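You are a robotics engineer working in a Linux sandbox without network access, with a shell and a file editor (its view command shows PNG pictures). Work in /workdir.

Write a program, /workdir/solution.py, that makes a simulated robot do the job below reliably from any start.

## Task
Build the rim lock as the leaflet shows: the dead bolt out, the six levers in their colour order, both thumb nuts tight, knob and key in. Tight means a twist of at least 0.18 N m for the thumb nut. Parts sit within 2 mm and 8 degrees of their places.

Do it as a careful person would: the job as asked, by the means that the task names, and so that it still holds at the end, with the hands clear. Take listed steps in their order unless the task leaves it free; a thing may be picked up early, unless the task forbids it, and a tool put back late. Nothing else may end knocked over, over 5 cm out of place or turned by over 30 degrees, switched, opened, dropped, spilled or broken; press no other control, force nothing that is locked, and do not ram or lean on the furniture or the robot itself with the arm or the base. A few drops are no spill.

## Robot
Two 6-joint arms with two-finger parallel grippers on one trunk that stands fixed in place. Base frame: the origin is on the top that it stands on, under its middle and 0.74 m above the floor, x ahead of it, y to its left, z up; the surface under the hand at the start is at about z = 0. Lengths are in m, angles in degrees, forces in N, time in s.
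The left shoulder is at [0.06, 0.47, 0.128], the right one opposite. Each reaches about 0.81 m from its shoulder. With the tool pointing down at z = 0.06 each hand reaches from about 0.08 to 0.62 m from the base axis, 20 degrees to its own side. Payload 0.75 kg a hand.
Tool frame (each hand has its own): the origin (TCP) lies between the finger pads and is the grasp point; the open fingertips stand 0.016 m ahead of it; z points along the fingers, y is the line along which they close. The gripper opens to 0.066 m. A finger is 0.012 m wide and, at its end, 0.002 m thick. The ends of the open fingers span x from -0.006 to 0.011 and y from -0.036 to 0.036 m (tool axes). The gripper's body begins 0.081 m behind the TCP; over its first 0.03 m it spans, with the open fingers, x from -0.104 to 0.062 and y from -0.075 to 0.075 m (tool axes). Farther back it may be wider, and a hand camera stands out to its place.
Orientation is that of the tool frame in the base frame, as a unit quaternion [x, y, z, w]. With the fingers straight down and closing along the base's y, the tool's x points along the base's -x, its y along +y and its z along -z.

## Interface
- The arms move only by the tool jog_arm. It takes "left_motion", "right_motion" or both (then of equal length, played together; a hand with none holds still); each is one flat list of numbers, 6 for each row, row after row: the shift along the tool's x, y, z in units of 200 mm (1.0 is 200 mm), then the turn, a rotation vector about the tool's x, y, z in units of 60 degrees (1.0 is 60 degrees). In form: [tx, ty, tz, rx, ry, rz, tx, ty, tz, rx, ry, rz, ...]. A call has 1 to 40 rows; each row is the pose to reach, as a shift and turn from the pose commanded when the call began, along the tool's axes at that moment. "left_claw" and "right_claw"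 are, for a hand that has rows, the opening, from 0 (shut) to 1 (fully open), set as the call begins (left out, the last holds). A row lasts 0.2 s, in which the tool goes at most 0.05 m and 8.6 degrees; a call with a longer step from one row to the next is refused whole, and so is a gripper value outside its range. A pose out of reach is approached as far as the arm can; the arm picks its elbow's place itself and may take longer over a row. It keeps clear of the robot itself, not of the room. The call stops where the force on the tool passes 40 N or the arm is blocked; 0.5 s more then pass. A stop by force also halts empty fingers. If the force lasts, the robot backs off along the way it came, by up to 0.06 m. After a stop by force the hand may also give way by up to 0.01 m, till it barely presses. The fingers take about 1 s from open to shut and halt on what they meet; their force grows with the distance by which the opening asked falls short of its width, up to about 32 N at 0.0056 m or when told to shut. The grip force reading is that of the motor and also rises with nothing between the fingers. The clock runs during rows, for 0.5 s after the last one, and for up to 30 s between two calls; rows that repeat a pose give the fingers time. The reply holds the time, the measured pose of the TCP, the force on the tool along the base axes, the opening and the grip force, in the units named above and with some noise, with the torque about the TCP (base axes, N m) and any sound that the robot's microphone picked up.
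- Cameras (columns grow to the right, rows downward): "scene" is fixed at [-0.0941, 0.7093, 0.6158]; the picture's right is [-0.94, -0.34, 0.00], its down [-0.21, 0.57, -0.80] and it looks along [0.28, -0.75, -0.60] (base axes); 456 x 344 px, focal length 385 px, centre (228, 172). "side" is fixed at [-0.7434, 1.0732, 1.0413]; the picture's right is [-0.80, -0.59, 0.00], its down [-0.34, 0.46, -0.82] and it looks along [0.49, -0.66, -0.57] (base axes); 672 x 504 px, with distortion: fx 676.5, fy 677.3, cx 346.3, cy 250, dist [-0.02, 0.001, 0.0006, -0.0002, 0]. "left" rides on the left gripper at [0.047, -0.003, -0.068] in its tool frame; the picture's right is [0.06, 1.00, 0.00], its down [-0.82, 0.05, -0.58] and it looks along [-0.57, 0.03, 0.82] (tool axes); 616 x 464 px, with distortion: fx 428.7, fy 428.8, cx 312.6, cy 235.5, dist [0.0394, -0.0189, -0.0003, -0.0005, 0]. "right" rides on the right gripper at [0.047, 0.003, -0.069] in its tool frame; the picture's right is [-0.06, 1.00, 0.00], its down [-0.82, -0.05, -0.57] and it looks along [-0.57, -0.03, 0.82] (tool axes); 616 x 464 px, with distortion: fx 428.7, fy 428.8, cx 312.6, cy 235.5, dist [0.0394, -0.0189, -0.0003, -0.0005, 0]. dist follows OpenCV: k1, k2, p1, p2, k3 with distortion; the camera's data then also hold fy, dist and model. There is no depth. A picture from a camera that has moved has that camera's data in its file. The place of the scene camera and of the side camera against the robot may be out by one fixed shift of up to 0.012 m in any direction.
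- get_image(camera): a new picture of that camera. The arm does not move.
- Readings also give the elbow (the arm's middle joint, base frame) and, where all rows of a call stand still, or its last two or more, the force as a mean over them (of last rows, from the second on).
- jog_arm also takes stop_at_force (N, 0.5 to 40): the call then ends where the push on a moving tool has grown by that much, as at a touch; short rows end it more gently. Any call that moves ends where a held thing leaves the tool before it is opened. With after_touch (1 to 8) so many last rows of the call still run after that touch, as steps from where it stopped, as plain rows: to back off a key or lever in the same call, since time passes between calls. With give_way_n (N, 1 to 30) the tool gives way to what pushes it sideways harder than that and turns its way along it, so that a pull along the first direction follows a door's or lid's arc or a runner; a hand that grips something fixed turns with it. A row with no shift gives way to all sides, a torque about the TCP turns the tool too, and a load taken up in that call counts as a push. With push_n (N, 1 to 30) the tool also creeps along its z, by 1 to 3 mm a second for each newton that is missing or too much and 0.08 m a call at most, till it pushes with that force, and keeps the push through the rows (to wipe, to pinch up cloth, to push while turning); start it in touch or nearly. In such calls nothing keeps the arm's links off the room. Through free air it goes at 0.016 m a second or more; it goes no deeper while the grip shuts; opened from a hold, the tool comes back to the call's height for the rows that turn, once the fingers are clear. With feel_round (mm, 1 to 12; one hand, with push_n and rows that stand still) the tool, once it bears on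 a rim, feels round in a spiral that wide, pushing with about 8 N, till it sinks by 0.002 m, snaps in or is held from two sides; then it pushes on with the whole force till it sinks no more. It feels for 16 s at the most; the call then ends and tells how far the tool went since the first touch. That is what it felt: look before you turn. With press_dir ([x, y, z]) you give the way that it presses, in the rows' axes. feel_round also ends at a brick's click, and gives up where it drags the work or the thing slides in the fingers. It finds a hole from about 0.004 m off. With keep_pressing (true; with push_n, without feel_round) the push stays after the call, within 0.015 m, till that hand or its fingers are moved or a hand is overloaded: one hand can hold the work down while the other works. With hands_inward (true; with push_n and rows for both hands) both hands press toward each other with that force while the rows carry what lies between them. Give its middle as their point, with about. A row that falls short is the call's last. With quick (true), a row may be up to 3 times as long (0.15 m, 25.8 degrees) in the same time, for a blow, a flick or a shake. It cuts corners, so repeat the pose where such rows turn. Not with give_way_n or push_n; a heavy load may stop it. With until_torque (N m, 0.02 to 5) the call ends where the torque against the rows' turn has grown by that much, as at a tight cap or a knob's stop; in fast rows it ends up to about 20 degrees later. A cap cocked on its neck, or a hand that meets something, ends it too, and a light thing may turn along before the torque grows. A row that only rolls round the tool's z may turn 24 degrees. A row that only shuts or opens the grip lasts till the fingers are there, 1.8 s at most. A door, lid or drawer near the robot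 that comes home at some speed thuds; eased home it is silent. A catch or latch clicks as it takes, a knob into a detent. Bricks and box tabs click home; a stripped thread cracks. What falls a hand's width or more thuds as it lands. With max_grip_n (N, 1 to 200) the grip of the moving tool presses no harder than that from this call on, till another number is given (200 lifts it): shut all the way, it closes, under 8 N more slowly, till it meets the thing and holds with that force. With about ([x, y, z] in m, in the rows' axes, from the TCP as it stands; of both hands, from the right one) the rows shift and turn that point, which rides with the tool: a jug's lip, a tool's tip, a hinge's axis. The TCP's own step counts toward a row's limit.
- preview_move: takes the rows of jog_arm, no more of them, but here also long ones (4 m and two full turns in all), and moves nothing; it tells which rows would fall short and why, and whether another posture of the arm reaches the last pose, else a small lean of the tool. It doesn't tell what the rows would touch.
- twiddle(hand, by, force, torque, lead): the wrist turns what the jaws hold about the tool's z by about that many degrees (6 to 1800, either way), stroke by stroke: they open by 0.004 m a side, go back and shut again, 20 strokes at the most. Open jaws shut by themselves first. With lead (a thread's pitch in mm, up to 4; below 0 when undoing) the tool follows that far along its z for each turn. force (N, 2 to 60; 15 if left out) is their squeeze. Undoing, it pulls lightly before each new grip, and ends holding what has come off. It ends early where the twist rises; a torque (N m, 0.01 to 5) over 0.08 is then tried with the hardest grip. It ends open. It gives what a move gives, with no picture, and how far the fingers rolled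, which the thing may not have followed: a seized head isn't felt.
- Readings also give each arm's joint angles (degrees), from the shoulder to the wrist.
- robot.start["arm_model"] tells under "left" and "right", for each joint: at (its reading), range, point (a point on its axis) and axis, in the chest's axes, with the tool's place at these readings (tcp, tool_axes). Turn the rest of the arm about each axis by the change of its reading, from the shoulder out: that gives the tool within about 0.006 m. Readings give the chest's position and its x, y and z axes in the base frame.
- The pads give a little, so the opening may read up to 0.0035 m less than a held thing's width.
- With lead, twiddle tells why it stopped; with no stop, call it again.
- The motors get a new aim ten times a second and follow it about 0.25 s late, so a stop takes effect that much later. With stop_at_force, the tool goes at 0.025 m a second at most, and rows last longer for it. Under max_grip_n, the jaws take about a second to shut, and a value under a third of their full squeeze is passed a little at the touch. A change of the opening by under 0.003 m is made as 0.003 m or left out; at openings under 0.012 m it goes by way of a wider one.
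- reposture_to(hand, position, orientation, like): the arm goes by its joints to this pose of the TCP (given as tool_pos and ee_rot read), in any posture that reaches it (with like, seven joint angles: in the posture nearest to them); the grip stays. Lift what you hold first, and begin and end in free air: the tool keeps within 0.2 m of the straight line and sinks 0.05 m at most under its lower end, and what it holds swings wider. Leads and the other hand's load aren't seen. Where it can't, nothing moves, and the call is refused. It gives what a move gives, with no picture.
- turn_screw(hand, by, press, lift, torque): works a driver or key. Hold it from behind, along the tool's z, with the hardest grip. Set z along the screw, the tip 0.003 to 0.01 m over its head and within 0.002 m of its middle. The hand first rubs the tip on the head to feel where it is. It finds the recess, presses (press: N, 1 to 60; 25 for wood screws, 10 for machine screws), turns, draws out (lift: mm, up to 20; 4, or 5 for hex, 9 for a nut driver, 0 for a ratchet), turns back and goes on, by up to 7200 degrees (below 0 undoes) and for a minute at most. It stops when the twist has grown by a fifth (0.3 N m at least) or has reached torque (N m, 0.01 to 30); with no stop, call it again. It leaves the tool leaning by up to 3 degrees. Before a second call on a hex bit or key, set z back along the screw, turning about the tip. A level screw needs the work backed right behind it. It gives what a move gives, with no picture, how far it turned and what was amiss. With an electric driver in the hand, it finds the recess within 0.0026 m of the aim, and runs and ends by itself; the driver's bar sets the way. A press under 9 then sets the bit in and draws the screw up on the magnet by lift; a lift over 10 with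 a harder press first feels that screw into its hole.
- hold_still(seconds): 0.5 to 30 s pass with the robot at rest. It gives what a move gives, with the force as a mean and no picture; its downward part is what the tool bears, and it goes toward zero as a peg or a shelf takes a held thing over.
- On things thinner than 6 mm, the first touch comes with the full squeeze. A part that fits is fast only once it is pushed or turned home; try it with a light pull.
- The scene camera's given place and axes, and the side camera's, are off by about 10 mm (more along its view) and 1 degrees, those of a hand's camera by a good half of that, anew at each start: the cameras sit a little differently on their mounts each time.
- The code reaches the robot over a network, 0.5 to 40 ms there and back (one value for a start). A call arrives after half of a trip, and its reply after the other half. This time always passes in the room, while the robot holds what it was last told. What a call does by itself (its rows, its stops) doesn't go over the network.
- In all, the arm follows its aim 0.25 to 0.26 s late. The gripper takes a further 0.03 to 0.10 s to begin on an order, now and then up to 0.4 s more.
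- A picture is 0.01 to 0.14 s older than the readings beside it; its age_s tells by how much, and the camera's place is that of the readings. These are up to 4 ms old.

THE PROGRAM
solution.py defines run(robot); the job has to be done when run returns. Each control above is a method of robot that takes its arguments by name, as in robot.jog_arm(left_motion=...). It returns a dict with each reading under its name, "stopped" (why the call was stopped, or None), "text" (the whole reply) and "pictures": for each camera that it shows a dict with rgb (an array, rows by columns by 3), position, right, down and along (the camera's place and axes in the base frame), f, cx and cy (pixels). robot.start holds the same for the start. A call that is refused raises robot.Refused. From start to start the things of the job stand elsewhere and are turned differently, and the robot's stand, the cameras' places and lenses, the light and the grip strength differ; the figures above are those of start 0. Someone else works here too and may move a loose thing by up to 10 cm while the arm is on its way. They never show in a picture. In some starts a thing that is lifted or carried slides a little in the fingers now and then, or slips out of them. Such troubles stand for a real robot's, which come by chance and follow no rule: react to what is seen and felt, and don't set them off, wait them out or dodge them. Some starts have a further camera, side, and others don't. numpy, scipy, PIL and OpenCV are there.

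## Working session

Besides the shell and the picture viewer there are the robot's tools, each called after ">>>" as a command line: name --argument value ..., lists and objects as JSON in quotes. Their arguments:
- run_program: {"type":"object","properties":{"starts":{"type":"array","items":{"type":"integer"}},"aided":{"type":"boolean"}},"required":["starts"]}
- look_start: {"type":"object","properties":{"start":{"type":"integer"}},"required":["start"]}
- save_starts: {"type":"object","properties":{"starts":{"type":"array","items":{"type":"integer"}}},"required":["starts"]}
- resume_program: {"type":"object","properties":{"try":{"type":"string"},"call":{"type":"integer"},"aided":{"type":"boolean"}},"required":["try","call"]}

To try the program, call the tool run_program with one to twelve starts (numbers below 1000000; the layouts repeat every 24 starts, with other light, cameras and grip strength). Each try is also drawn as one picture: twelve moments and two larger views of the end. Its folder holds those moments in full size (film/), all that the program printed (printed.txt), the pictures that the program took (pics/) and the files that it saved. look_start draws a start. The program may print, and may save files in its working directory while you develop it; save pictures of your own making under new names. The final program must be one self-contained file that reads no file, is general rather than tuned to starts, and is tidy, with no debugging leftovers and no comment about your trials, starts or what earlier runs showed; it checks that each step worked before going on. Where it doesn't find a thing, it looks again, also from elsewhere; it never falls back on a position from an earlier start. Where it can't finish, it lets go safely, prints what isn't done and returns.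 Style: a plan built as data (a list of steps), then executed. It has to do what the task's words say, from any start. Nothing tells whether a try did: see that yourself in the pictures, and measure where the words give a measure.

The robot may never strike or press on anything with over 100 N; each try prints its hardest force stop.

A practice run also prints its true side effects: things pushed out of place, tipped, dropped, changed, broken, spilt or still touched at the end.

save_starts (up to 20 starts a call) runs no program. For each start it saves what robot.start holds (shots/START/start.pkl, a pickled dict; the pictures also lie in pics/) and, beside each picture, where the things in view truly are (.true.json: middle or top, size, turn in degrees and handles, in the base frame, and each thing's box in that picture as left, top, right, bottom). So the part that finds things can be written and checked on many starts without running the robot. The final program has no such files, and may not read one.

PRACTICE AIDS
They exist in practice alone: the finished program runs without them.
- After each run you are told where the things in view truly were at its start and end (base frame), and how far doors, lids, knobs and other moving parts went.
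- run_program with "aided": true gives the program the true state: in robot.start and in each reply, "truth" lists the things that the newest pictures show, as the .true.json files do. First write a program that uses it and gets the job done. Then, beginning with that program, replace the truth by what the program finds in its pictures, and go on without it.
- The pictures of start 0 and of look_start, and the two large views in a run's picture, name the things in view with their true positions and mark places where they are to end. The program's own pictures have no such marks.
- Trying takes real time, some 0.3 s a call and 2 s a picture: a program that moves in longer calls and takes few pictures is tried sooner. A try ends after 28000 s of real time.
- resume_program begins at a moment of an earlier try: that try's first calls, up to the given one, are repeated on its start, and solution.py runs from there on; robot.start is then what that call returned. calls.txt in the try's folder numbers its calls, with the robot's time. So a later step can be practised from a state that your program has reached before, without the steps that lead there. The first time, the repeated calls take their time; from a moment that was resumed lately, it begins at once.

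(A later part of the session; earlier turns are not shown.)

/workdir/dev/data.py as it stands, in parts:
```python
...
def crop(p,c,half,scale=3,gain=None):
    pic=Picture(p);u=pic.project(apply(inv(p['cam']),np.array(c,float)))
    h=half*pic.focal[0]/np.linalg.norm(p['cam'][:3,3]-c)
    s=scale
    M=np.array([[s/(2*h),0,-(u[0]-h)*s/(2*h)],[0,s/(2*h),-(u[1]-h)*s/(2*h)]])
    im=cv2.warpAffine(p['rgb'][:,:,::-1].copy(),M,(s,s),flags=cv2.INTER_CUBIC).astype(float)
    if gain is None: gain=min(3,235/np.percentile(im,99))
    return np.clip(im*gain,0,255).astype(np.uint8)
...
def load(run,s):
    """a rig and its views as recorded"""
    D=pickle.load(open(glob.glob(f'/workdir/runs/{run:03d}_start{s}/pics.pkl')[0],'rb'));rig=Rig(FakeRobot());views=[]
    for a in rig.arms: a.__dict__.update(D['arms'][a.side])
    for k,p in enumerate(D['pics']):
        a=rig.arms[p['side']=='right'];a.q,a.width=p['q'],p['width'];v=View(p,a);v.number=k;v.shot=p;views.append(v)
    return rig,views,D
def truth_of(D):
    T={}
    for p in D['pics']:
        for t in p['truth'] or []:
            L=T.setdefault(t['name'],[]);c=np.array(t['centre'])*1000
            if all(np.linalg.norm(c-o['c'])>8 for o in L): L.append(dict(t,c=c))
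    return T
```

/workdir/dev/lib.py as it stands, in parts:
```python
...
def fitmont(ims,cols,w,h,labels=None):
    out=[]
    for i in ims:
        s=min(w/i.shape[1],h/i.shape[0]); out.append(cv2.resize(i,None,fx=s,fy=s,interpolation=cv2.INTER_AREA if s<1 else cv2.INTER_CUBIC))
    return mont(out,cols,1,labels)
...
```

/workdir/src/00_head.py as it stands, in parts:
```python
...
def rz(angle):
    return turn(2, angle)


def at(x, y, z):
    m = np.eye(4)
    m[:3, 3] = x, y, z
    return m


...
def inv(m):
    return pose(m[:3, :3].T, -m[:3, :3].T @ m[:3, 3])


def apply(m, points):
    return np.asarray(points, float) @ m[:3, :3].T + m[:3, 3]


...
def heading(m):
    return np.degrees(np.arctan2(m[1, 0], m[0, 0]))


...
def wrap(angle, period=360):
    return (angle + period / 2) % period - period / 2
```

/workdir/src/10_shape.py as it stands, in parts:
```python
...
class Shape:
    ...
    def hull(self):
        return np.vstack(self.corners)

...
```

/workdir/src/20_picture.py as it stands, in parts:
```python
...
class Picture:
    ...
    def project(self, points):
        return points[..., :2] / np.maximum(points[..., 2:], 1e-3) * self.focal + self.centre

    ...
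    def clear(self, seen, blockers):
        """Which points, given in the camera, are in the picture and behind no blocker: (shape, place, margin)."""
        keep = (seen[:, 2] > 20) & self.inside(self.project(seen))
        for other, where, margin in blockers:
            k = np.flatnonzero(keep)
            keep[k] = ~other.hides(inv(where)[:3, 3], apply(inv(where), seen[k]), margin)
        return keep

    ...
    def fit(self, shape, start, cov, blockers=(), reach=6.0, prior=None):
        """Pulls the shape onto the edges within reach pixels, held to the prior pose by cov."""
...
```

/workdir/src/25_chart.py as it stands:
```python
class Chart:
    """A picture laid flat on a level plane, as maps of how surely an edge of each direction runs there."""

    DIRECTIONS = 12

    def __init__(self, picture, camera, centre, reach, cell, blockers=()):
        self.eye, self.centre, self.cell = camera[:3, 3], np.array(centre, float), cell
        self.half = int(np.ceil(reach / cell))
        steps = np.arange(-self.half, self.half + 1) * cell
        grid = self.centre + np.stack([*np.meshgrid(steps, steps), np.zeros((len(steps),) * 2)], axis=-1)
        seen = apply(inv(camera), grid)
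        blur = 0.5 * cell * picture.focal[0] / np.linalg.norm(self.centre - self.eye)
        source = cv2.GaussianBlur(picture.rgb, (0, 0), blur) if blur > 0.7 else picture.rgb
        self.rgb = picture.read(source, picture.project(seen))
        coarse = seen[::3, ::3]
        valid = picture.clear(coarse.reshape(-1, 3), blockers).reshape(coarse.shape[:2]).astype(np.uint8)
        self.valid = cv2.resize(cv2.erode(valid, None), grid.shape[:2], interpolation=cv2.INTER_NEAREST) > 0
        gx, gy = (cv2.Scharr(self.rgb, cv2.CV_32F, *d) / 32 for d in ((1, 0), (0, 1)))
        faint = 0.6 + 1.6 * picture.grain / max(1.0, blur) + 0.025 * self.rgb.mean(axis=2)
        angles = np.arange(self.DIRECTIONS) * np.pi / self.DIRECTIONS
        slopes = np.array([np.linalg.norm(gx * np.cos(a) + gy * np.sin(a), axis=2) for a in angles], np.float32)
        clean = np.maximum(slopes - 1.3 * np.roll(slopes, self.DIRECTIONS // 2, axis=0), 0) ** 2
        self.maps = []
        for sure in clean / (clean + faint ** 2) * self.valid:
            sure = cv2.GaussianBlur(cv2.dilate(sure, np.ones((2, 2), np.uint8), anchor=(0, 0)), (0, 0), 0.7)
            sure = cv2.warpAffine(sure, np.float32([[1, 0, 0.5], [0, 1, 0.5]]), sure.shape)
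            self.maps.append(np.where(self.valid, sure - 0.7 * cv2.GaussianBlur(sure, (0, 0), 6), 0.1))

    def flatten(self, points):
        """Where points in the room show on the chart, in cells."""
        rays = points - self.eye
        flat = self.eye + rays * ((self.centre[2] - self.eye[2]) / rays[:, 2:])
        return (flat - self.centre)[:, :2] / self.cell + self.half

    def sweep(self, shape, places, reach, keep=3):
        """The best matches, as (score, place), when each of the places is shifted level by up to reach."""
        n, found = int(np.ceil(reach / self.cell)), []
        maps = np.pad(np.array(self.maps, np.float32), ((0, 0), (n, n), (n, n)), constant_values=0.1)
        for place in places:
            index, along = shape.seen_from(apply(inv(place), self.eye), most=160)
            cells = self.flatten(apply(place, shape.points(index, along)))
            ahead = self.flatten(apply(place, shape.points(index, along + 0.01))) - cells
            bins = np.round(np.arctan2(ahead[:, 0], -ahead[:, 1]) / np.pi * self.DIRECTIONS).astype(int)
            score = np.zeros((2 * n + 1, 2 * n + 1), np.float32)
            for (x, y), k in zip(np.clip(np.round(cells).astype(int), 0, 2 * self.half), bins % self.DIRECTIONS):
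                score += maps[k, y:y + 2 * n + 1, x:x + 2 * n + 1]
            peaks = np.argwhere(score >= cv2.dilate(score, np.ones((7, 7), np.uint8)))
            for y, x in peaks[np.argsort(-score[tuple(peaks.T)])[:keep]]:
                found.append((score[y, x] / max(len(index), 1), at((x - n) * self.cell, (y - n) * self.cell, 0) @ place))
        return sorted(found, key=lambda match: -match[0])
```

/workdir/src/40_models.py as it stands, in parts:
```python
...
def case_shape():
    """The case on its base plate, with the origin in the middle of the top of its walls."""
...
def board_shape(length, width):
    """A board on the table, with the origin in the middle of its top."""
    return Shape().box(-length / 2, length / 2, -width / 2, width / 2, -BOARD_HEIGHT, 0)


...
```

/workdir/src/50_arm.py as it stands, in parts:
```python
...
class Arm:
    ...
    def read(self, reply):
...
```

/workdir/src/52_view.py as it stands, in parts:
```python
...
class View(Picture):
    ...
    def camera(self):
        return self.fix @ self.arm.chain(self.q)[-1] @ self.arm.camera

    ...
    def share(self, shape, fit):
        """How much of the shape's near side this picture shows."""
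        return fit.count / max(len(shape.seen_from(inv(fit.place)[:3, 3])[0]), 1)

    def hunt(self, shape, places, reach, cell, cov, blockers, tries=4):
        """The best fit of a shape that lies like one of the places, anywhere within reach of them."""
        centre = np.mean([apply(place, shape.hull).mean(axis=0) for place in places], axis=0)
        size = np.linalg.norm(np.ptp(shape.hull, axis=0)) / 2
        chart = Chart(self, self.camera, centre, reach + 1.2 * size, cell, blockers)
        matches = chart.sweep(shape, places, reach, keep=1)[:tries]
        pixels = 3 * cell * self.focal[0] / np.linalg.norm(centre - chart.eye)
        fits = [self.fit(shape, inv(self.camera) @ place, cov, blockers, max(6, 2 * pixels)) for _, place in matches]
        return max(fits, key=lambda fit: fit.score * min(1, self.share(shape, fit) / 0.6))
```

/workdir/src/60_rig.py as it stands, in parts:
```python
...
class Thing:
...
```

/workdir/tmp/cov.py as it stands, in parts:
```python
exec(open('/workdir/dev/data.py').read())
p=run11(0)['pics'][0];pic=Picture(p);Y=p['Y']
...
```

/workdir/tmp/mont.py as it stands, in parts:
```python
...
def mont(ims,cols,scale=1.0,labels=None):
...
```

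View /workdir/tmp/a.png

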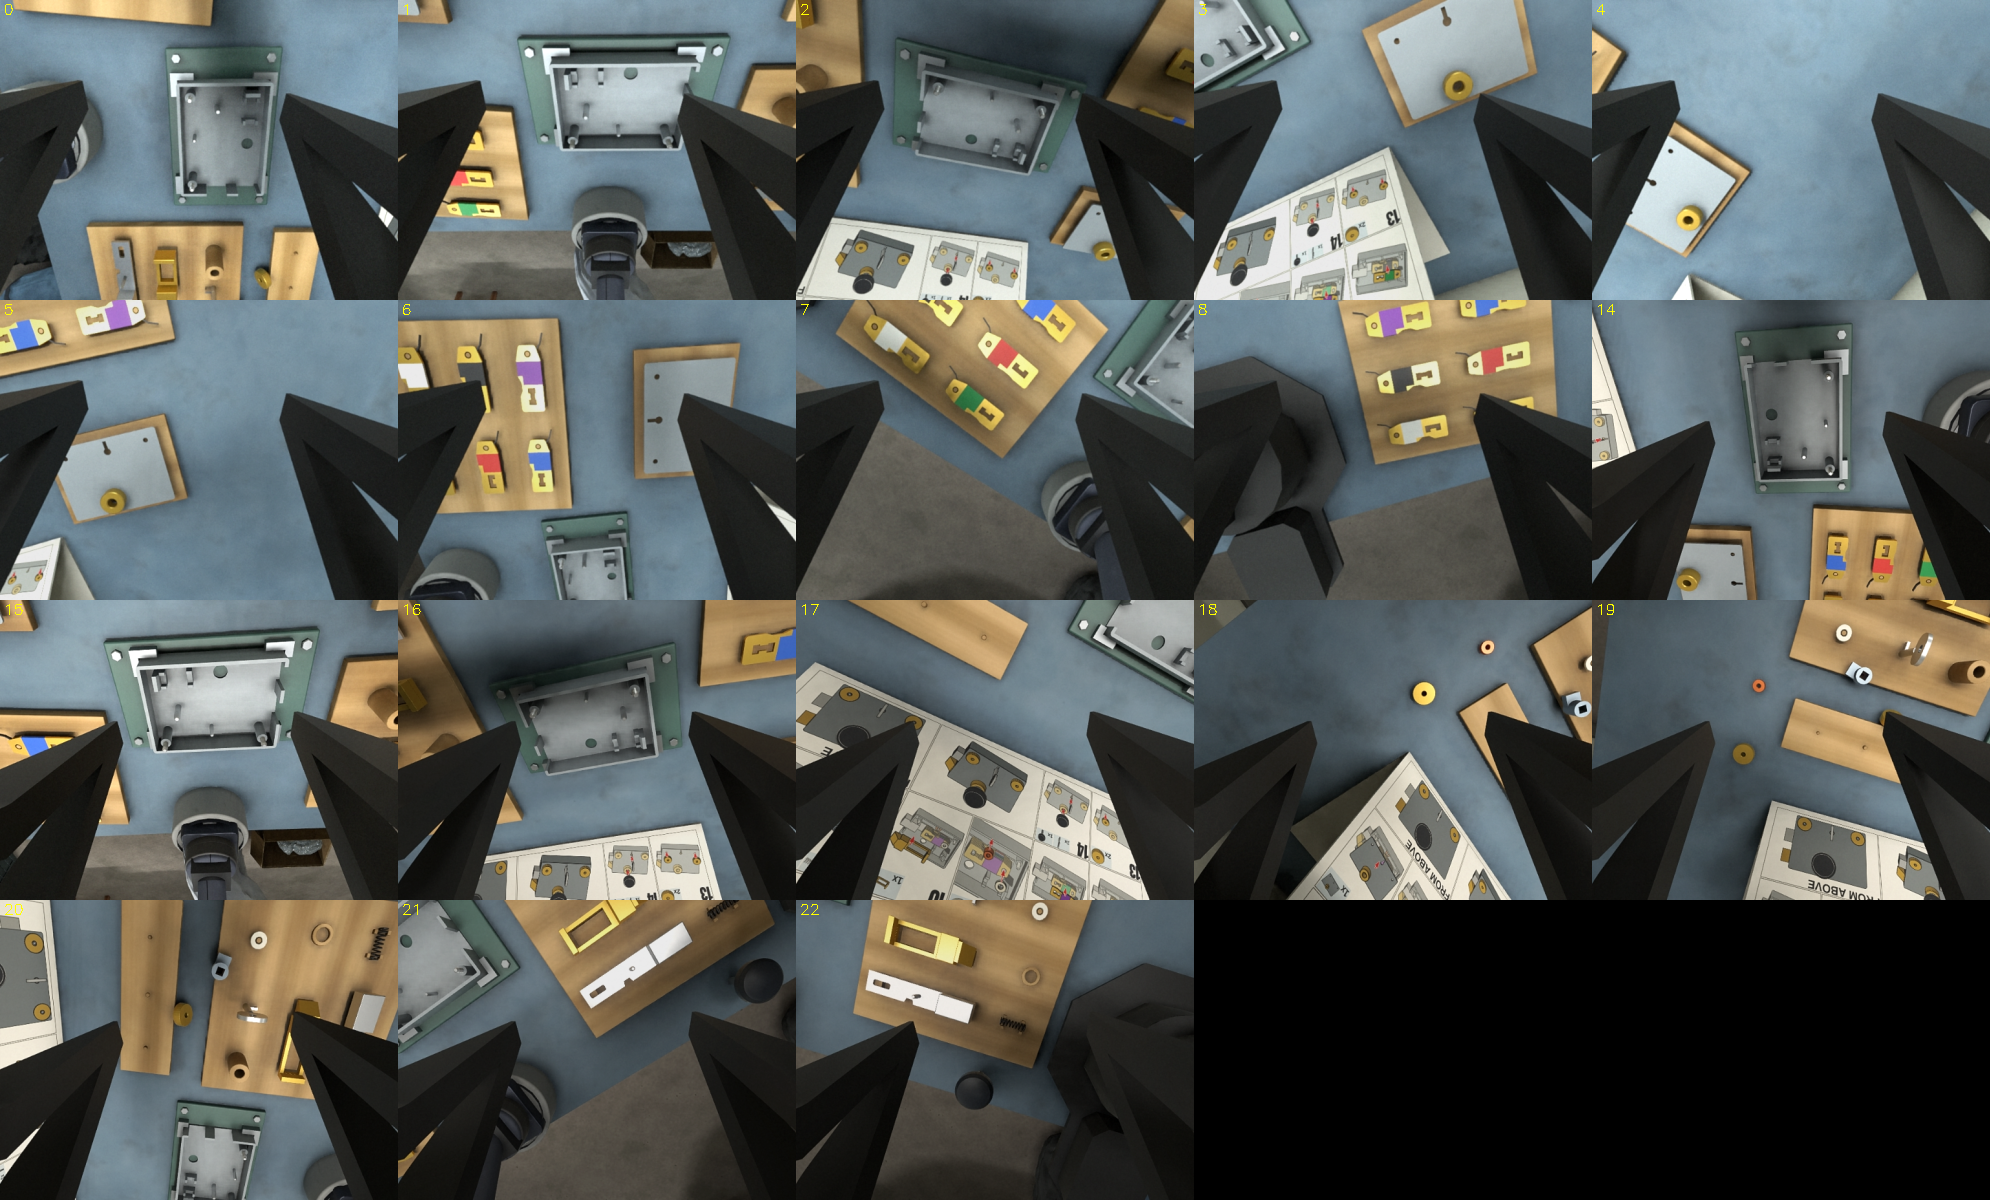

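```bash
cd /workdir; python - <<'E'
p='src/25_chart.py';s=open(p).read()
old=s[:s.index("    def flatten")]
new='''class Chart:
    """Pictures laid flat on a level plane, as maps of how surely an edge of each direction runs there."""

    DIRECTIONS = 12

    def __init__(self, views, centre, reach, cell, things):
        self.centre, self.cell, self.half = np.array(centre, float), cell, int(np.ceil(reach / cell))
        self.eye = views[0].camera[:3, 3] if len(views) == 1 else self.centre + [0, 0, 1e5]
        steps = np.arange(-self.half, self.half + 1) * cell
        grid = self.centre + np.stack([*np.meshgrid(steps, steps), np.zeros((len(steps),) * 2)], axis=-1)
        self.maps = count = 0
        for view in views:
            seen = apply(inv(view.camera), grid)
            coarse = seen[::3, ::3].reshape(-1, 3)
            valid = view.clear(coarse, view.blockers(things)) & (np.linalg.norm(coarse, axis=1) < SIGHT)
            valid = cv2.erode(valid.reshape(seen[::3, ::3].shape[:2]).astype(np.uint8), None)
            valid = cv2.resize(valid, grid.shape[:2], interpolation=cv2.INTER_NEAREST)
            self.maps, count = self.maps + self.edge_maps(view, seen, valid), count + valid
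        self.maps = np.where(count > 0, self.maps / np.maximum(count, 1), 0.1).astype(np.float32)

    def edge_maps(self, view, seen, valid):
        blur = 0.5 * self.cell * view.focal[0] / (1.2 * abs(view.camera[2, 3] - self.centre[2]))
        rgb = view.read(cv2.GaussianBlur(view.rgb, (0, 0), blur) if blur > 0.7 else view.rgb, view.project(seen))
        gx, gy = (cv2.Scharr(rgb, cv2.CV_32F, *d) / 32 for d in ((1, 0), (0, 1)))
        faint = 0.6 + 1.6 * view.grain / max(1.0, blur) + 0.025 * rgb.mean(axis=2)
        xx, xy, yy = (np.sum(a * b, axis=2) for a, b in ((gx, gx), (gx, gy), (gy, gy)))
        angles = (np.arange(self.DIRECTIONS) * np.pi / self.DIRECTIONS).astype(np.float32)[:, None, None]
        slopes = np.sqrt(np.abs(xx * np.cos(angles) ** 2 + xy * np.sin(2 * angles) + yy * np.sin(angles) ** 2))
        clean = np.maximum(slopes - 1.3 * np.roll(slopes, self.DIRECTIONS // 2, axis=0), 0) ** 2
        maps = []
        for sure in (clean / (clean + faint ** 2) * valid).astype(np.float32):
            sure = cv2.GaussianBlur(cv2.dilate(sure, np.ones((2, 2), np.uint8), anchor=(0, 0)), (0, 0), 0.7)
            sure = cv2.warpAffine(sure, np.float32([[1, 0, 0.5], [0, 1, 0.5]]), sure.shape)
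            maps.append((sure - 0.7 * cv2.GaussianBlur(sure, (0, 0), 6)) * valid)
        return np.array(maps)

'''
s=s.replace(old,"SIGHT = 520  # as far as the hands' cameras are trusted\n\n\n"+new).replace("np.pad(np.array(self.maps, np.float32), ","np.pad(self.maps, ")
open(p,'w').write(s)
p='src/52_view.py';s=open(p).read()
old=s[s.index("    def hunt"):]
new='''    def hunt(self, shape, places, reach, cell, cov, things, tries=4):
        """The best fit of a shape that lies like one of the places, anywhere within reach of them."""
        centre = np.mean([apply(place, shape.hull).mean(axis=0) for place in places], axis=0)
        size = np.linalg.norm(np.ptp(shape.hull, axis=0)) / 2
        chart, blockers = Chart([self], centre, reach + 1.2 * size, cell, things), self.blockers(things)
        matches = chart.sweep(shape, places, reach, keep=1)[:tries]
        pixels = 3 * cell * self.focal[0] / np.linalg.norm(centre - chart.eye)
        fits = [self.fit(shape, inv(self.camera) @ place, cov, blockers, max(6, 2 * pixels)) for _, place in matches]
        return max(fits, key=lambda fit: fit.score * min(1, self.share(shape, fit) / 0.6))


'''
open(p,'w').write(s.replace(old,new))
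E
cat > tmp/t1.py <<'E'
exec(open('/workdir/dev/data.py').read())
import time
ims=[]
for s in (6,12,13,16,17,19,20,22,23):
    rig,V,D=load(13,s);n=[v.arm.side for v in V].index('right');S=V[:9]+V[n:n+9]
    case=Thing('case',case_shape(),D['case']);t=time.time()
    ch=Chart(S,(180,0,12),520,3,rig.things+[case]);t1=time.time()-t
    im=cv2.cvtColor(np.clip(ch.maps.max(0)*300,0,255).astype(np.uint8),cv2.COLOR_GRAY2BGR);out=[]
    for nm,sh in(('lever',board_shape(218.7,178.9)),('parts',board_shape(219,199.3)),('block',board_shape(150,110)),('strip',board_shape(190,60))):
        m=ch.sweep(sh,[at(180,0,12)@rz(a) for a in range(0,180,3)],400,1);M=m[0][1]
        sec=next((x[0] for x in m if np.linalg.norm((x[1]-M)[:2,3])>15 or abs(wrap(heading(x[1])-heading(M),180))>15),0)
        out.append(f'{nm} {m[0][0]:.2f}/{sec:.2f} {M[:2,3].round()} {heading(M):.0f}')
        cv2.polylines(im,[ch.flatten(apply(M,sh.hull[4:])).astype(np.int32)],True,(0,0,255))
    print(s,round(t1,1),round(time.time()-t,1),*out);ims.append(im.transpose(1,0,2)[::-1,::-1][50:-40].copy())
cv2.imwrite('tmp/a.png',fitmont(ims,3,600,450))
E
python tmp/t1.py
```

```text
6 1.0 1.8 lever 0.60/0.49 [ 96. 237.] 78 parts 0.60/0.44 [  96. -234.] 90 block 0.55/0.43 [300. 216.] 108 strip 0.63/0.45 [ 288. -234.] 90
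12 1.1 1.8 lever 0.57/0.47 [ 66. 225.] 96 parts 0.59/0.49 [  90. -231.] 90 block 0.59/0.46 [288. 258.] 66 strip 0.62/0.51 [ 285. -246.] 117
13 1.0 1.7 lever 0.59/0.48 [ 78. 237.] 84 parts 0.55/0.49 [ 111. -246.] 93 block 0.56/0.53 [303. 231.] 99 strip 0.59/0.46 [ 273. -228.] 93
16 1.0 1.8 lever 0.59/0.47 [ 225. -210.] 96 parts 0.59/0.43 [180. 225.] 90 block 0.61/0.41 [  21. -249.] 81 strip 0.62/0.45 [ 12. 177.] 87
17 1.0 1.7 lever 0.58/0.48 [ 87. 240.] 96 parts 0.59/0.46 [  96. -252.] 90 block 0.58/0.50 [300. 255.] 108 strip 0.61/0.43 [ 267. -249.] 90
19 1.0 1.8 lever 0.58/0.50 [ 90. 216.] 99 parts 0.62/0.47 [ 123. -231.] 84 block 0.58/0.44 [288. 258.] 90 strip 0.60/0.47 [ 318. -252.] 87
20 1.0 1.8 lever 0.59/0.47 [ 90. 216.] 87 parts 0.58/0.46 [ 111. -240.] 90 block 0.57/0.43 [309. 204.] 87 strip 0.63/0.46 [ 282. -237.] 90
22 1.0 1.9 lever 0.60/0.55 [ 204. -246.] 78 parts 0.62/0.47 [207. 249.] 102 block 0.58/0.45 [  12. -198.] 84 strip 0.64/0.50 [ 15. 234.] 90
23 1.1 1.9 lever 0.57/0.54 [ 93. 231.] 78 parts 0.59/0.49 [  87. -243.] 87 block 0.57/0.52 [297. 213.] 96 strip 0.61/0.47 [ 282. -237.] 90
```

View /workdir/tmp/a.png

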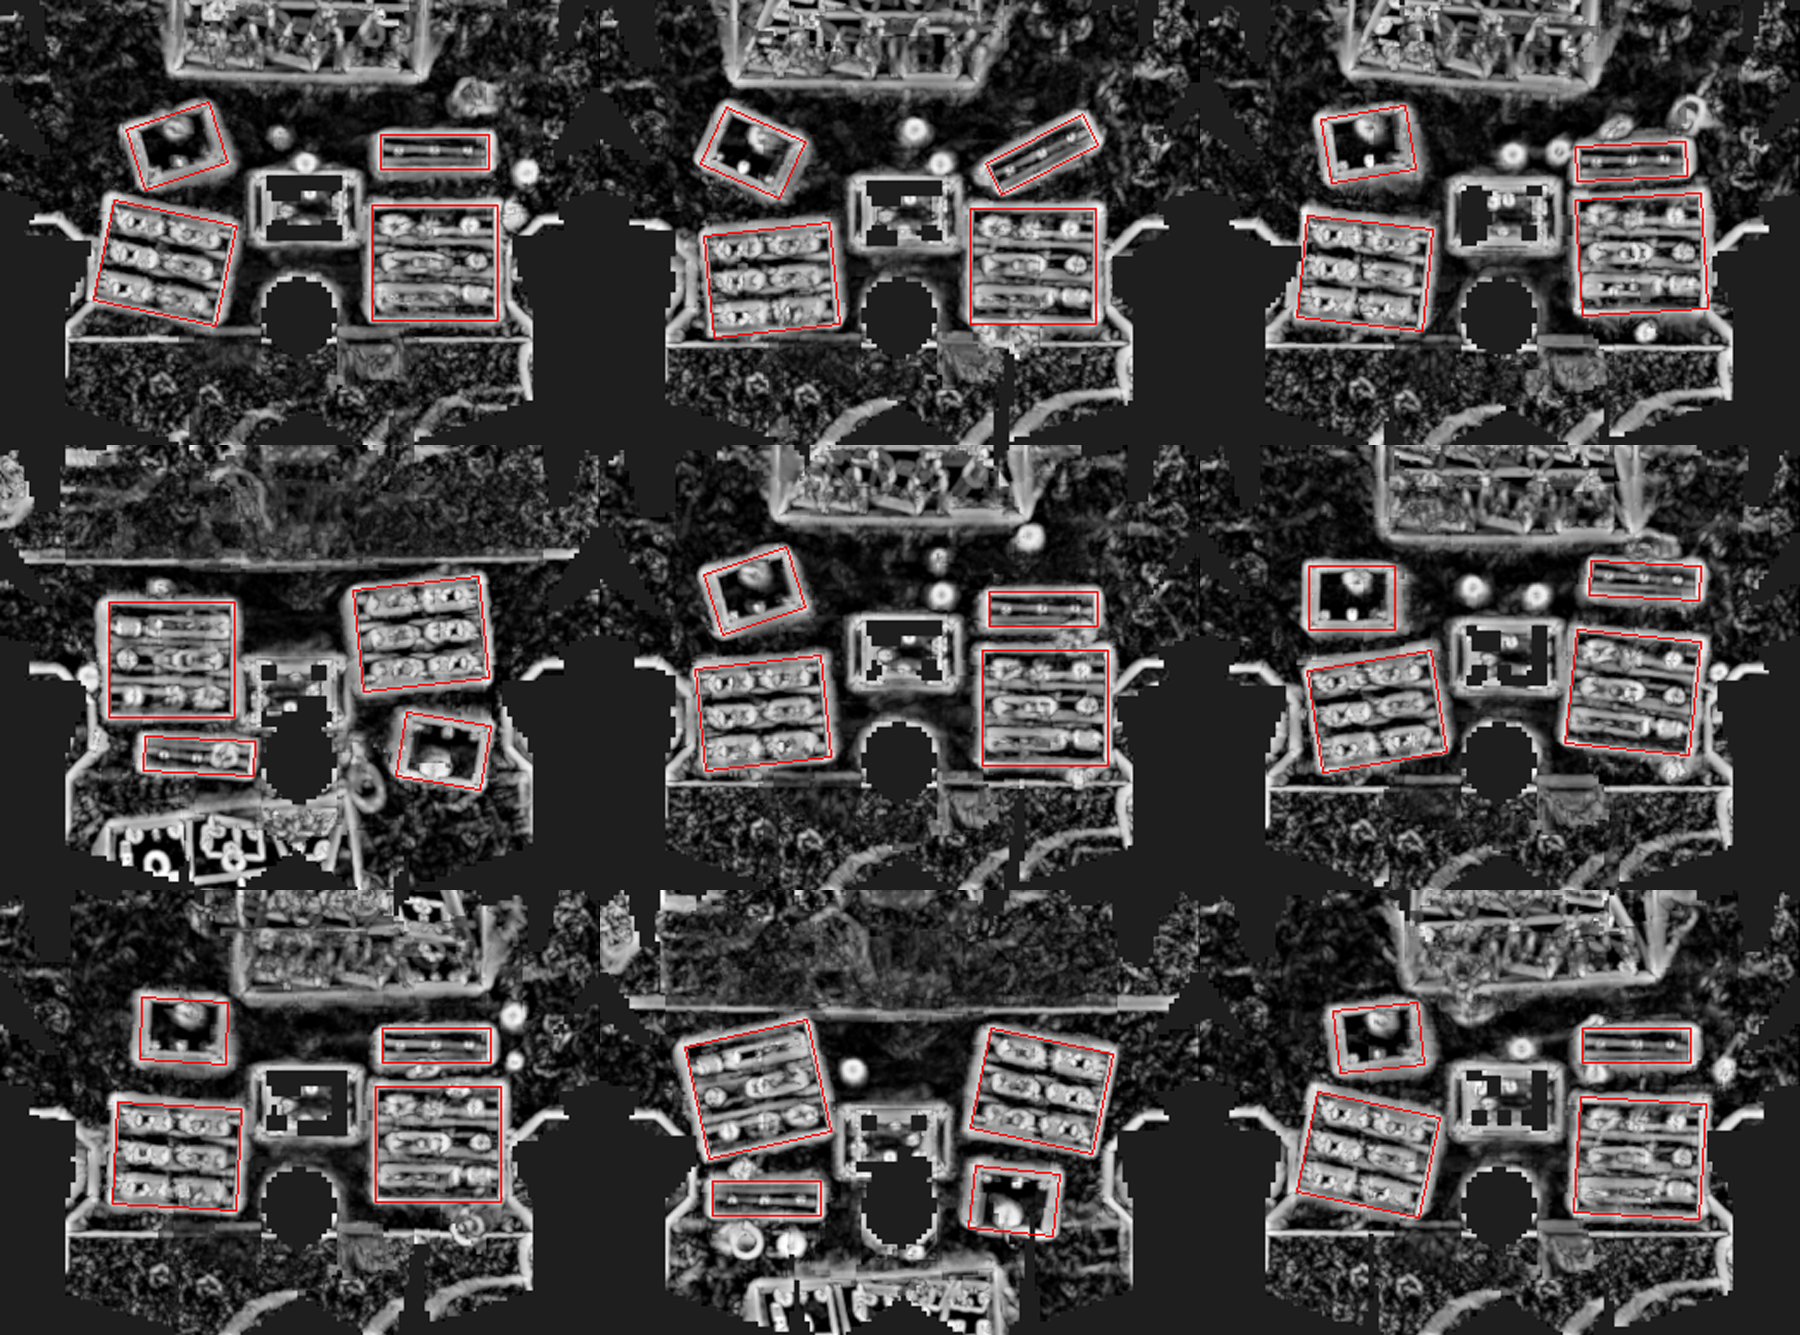

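```bash
cd /workdir; python - <<'E'
exec(open('/workdir/dev/data.py').read())
ims=[];lab=[]
for s in (6,12,13,16,17,19,20,22,23):
    rig,V,D=load(13,s);T=truth_of(D)
    for n in('thumb nut','key bush','knob follower','door knob'):
        for t in T.get(n,[]):
            k=0
            for v in V:
                v.shot['cam']=v.camera
                if v.clear(apply(inv(v.camera),t['c'][None]),v.blockers(rig.things))[0] and np.linalg.norm(v.camera[:3,3]-t['c'])<520:
                    k+=1
                    if k<=2: ims.append(crop(v.shot,t['c'],42 if n=='door knob' else 24,110,gain=min(3,235/np.percentile(v.rgb,99))));lab.append(f"{s}:{v.number} t{t['tilt']}")
            if k<2: print(s,n,t['c'],k)
cv2.imwrite('tmp/a.png',mont(ims,14,1,lab))
E
```

```text
16 thumb nut [150. 371.   7.] 1
19 key bush [ 158. -384.    5.] 1
```

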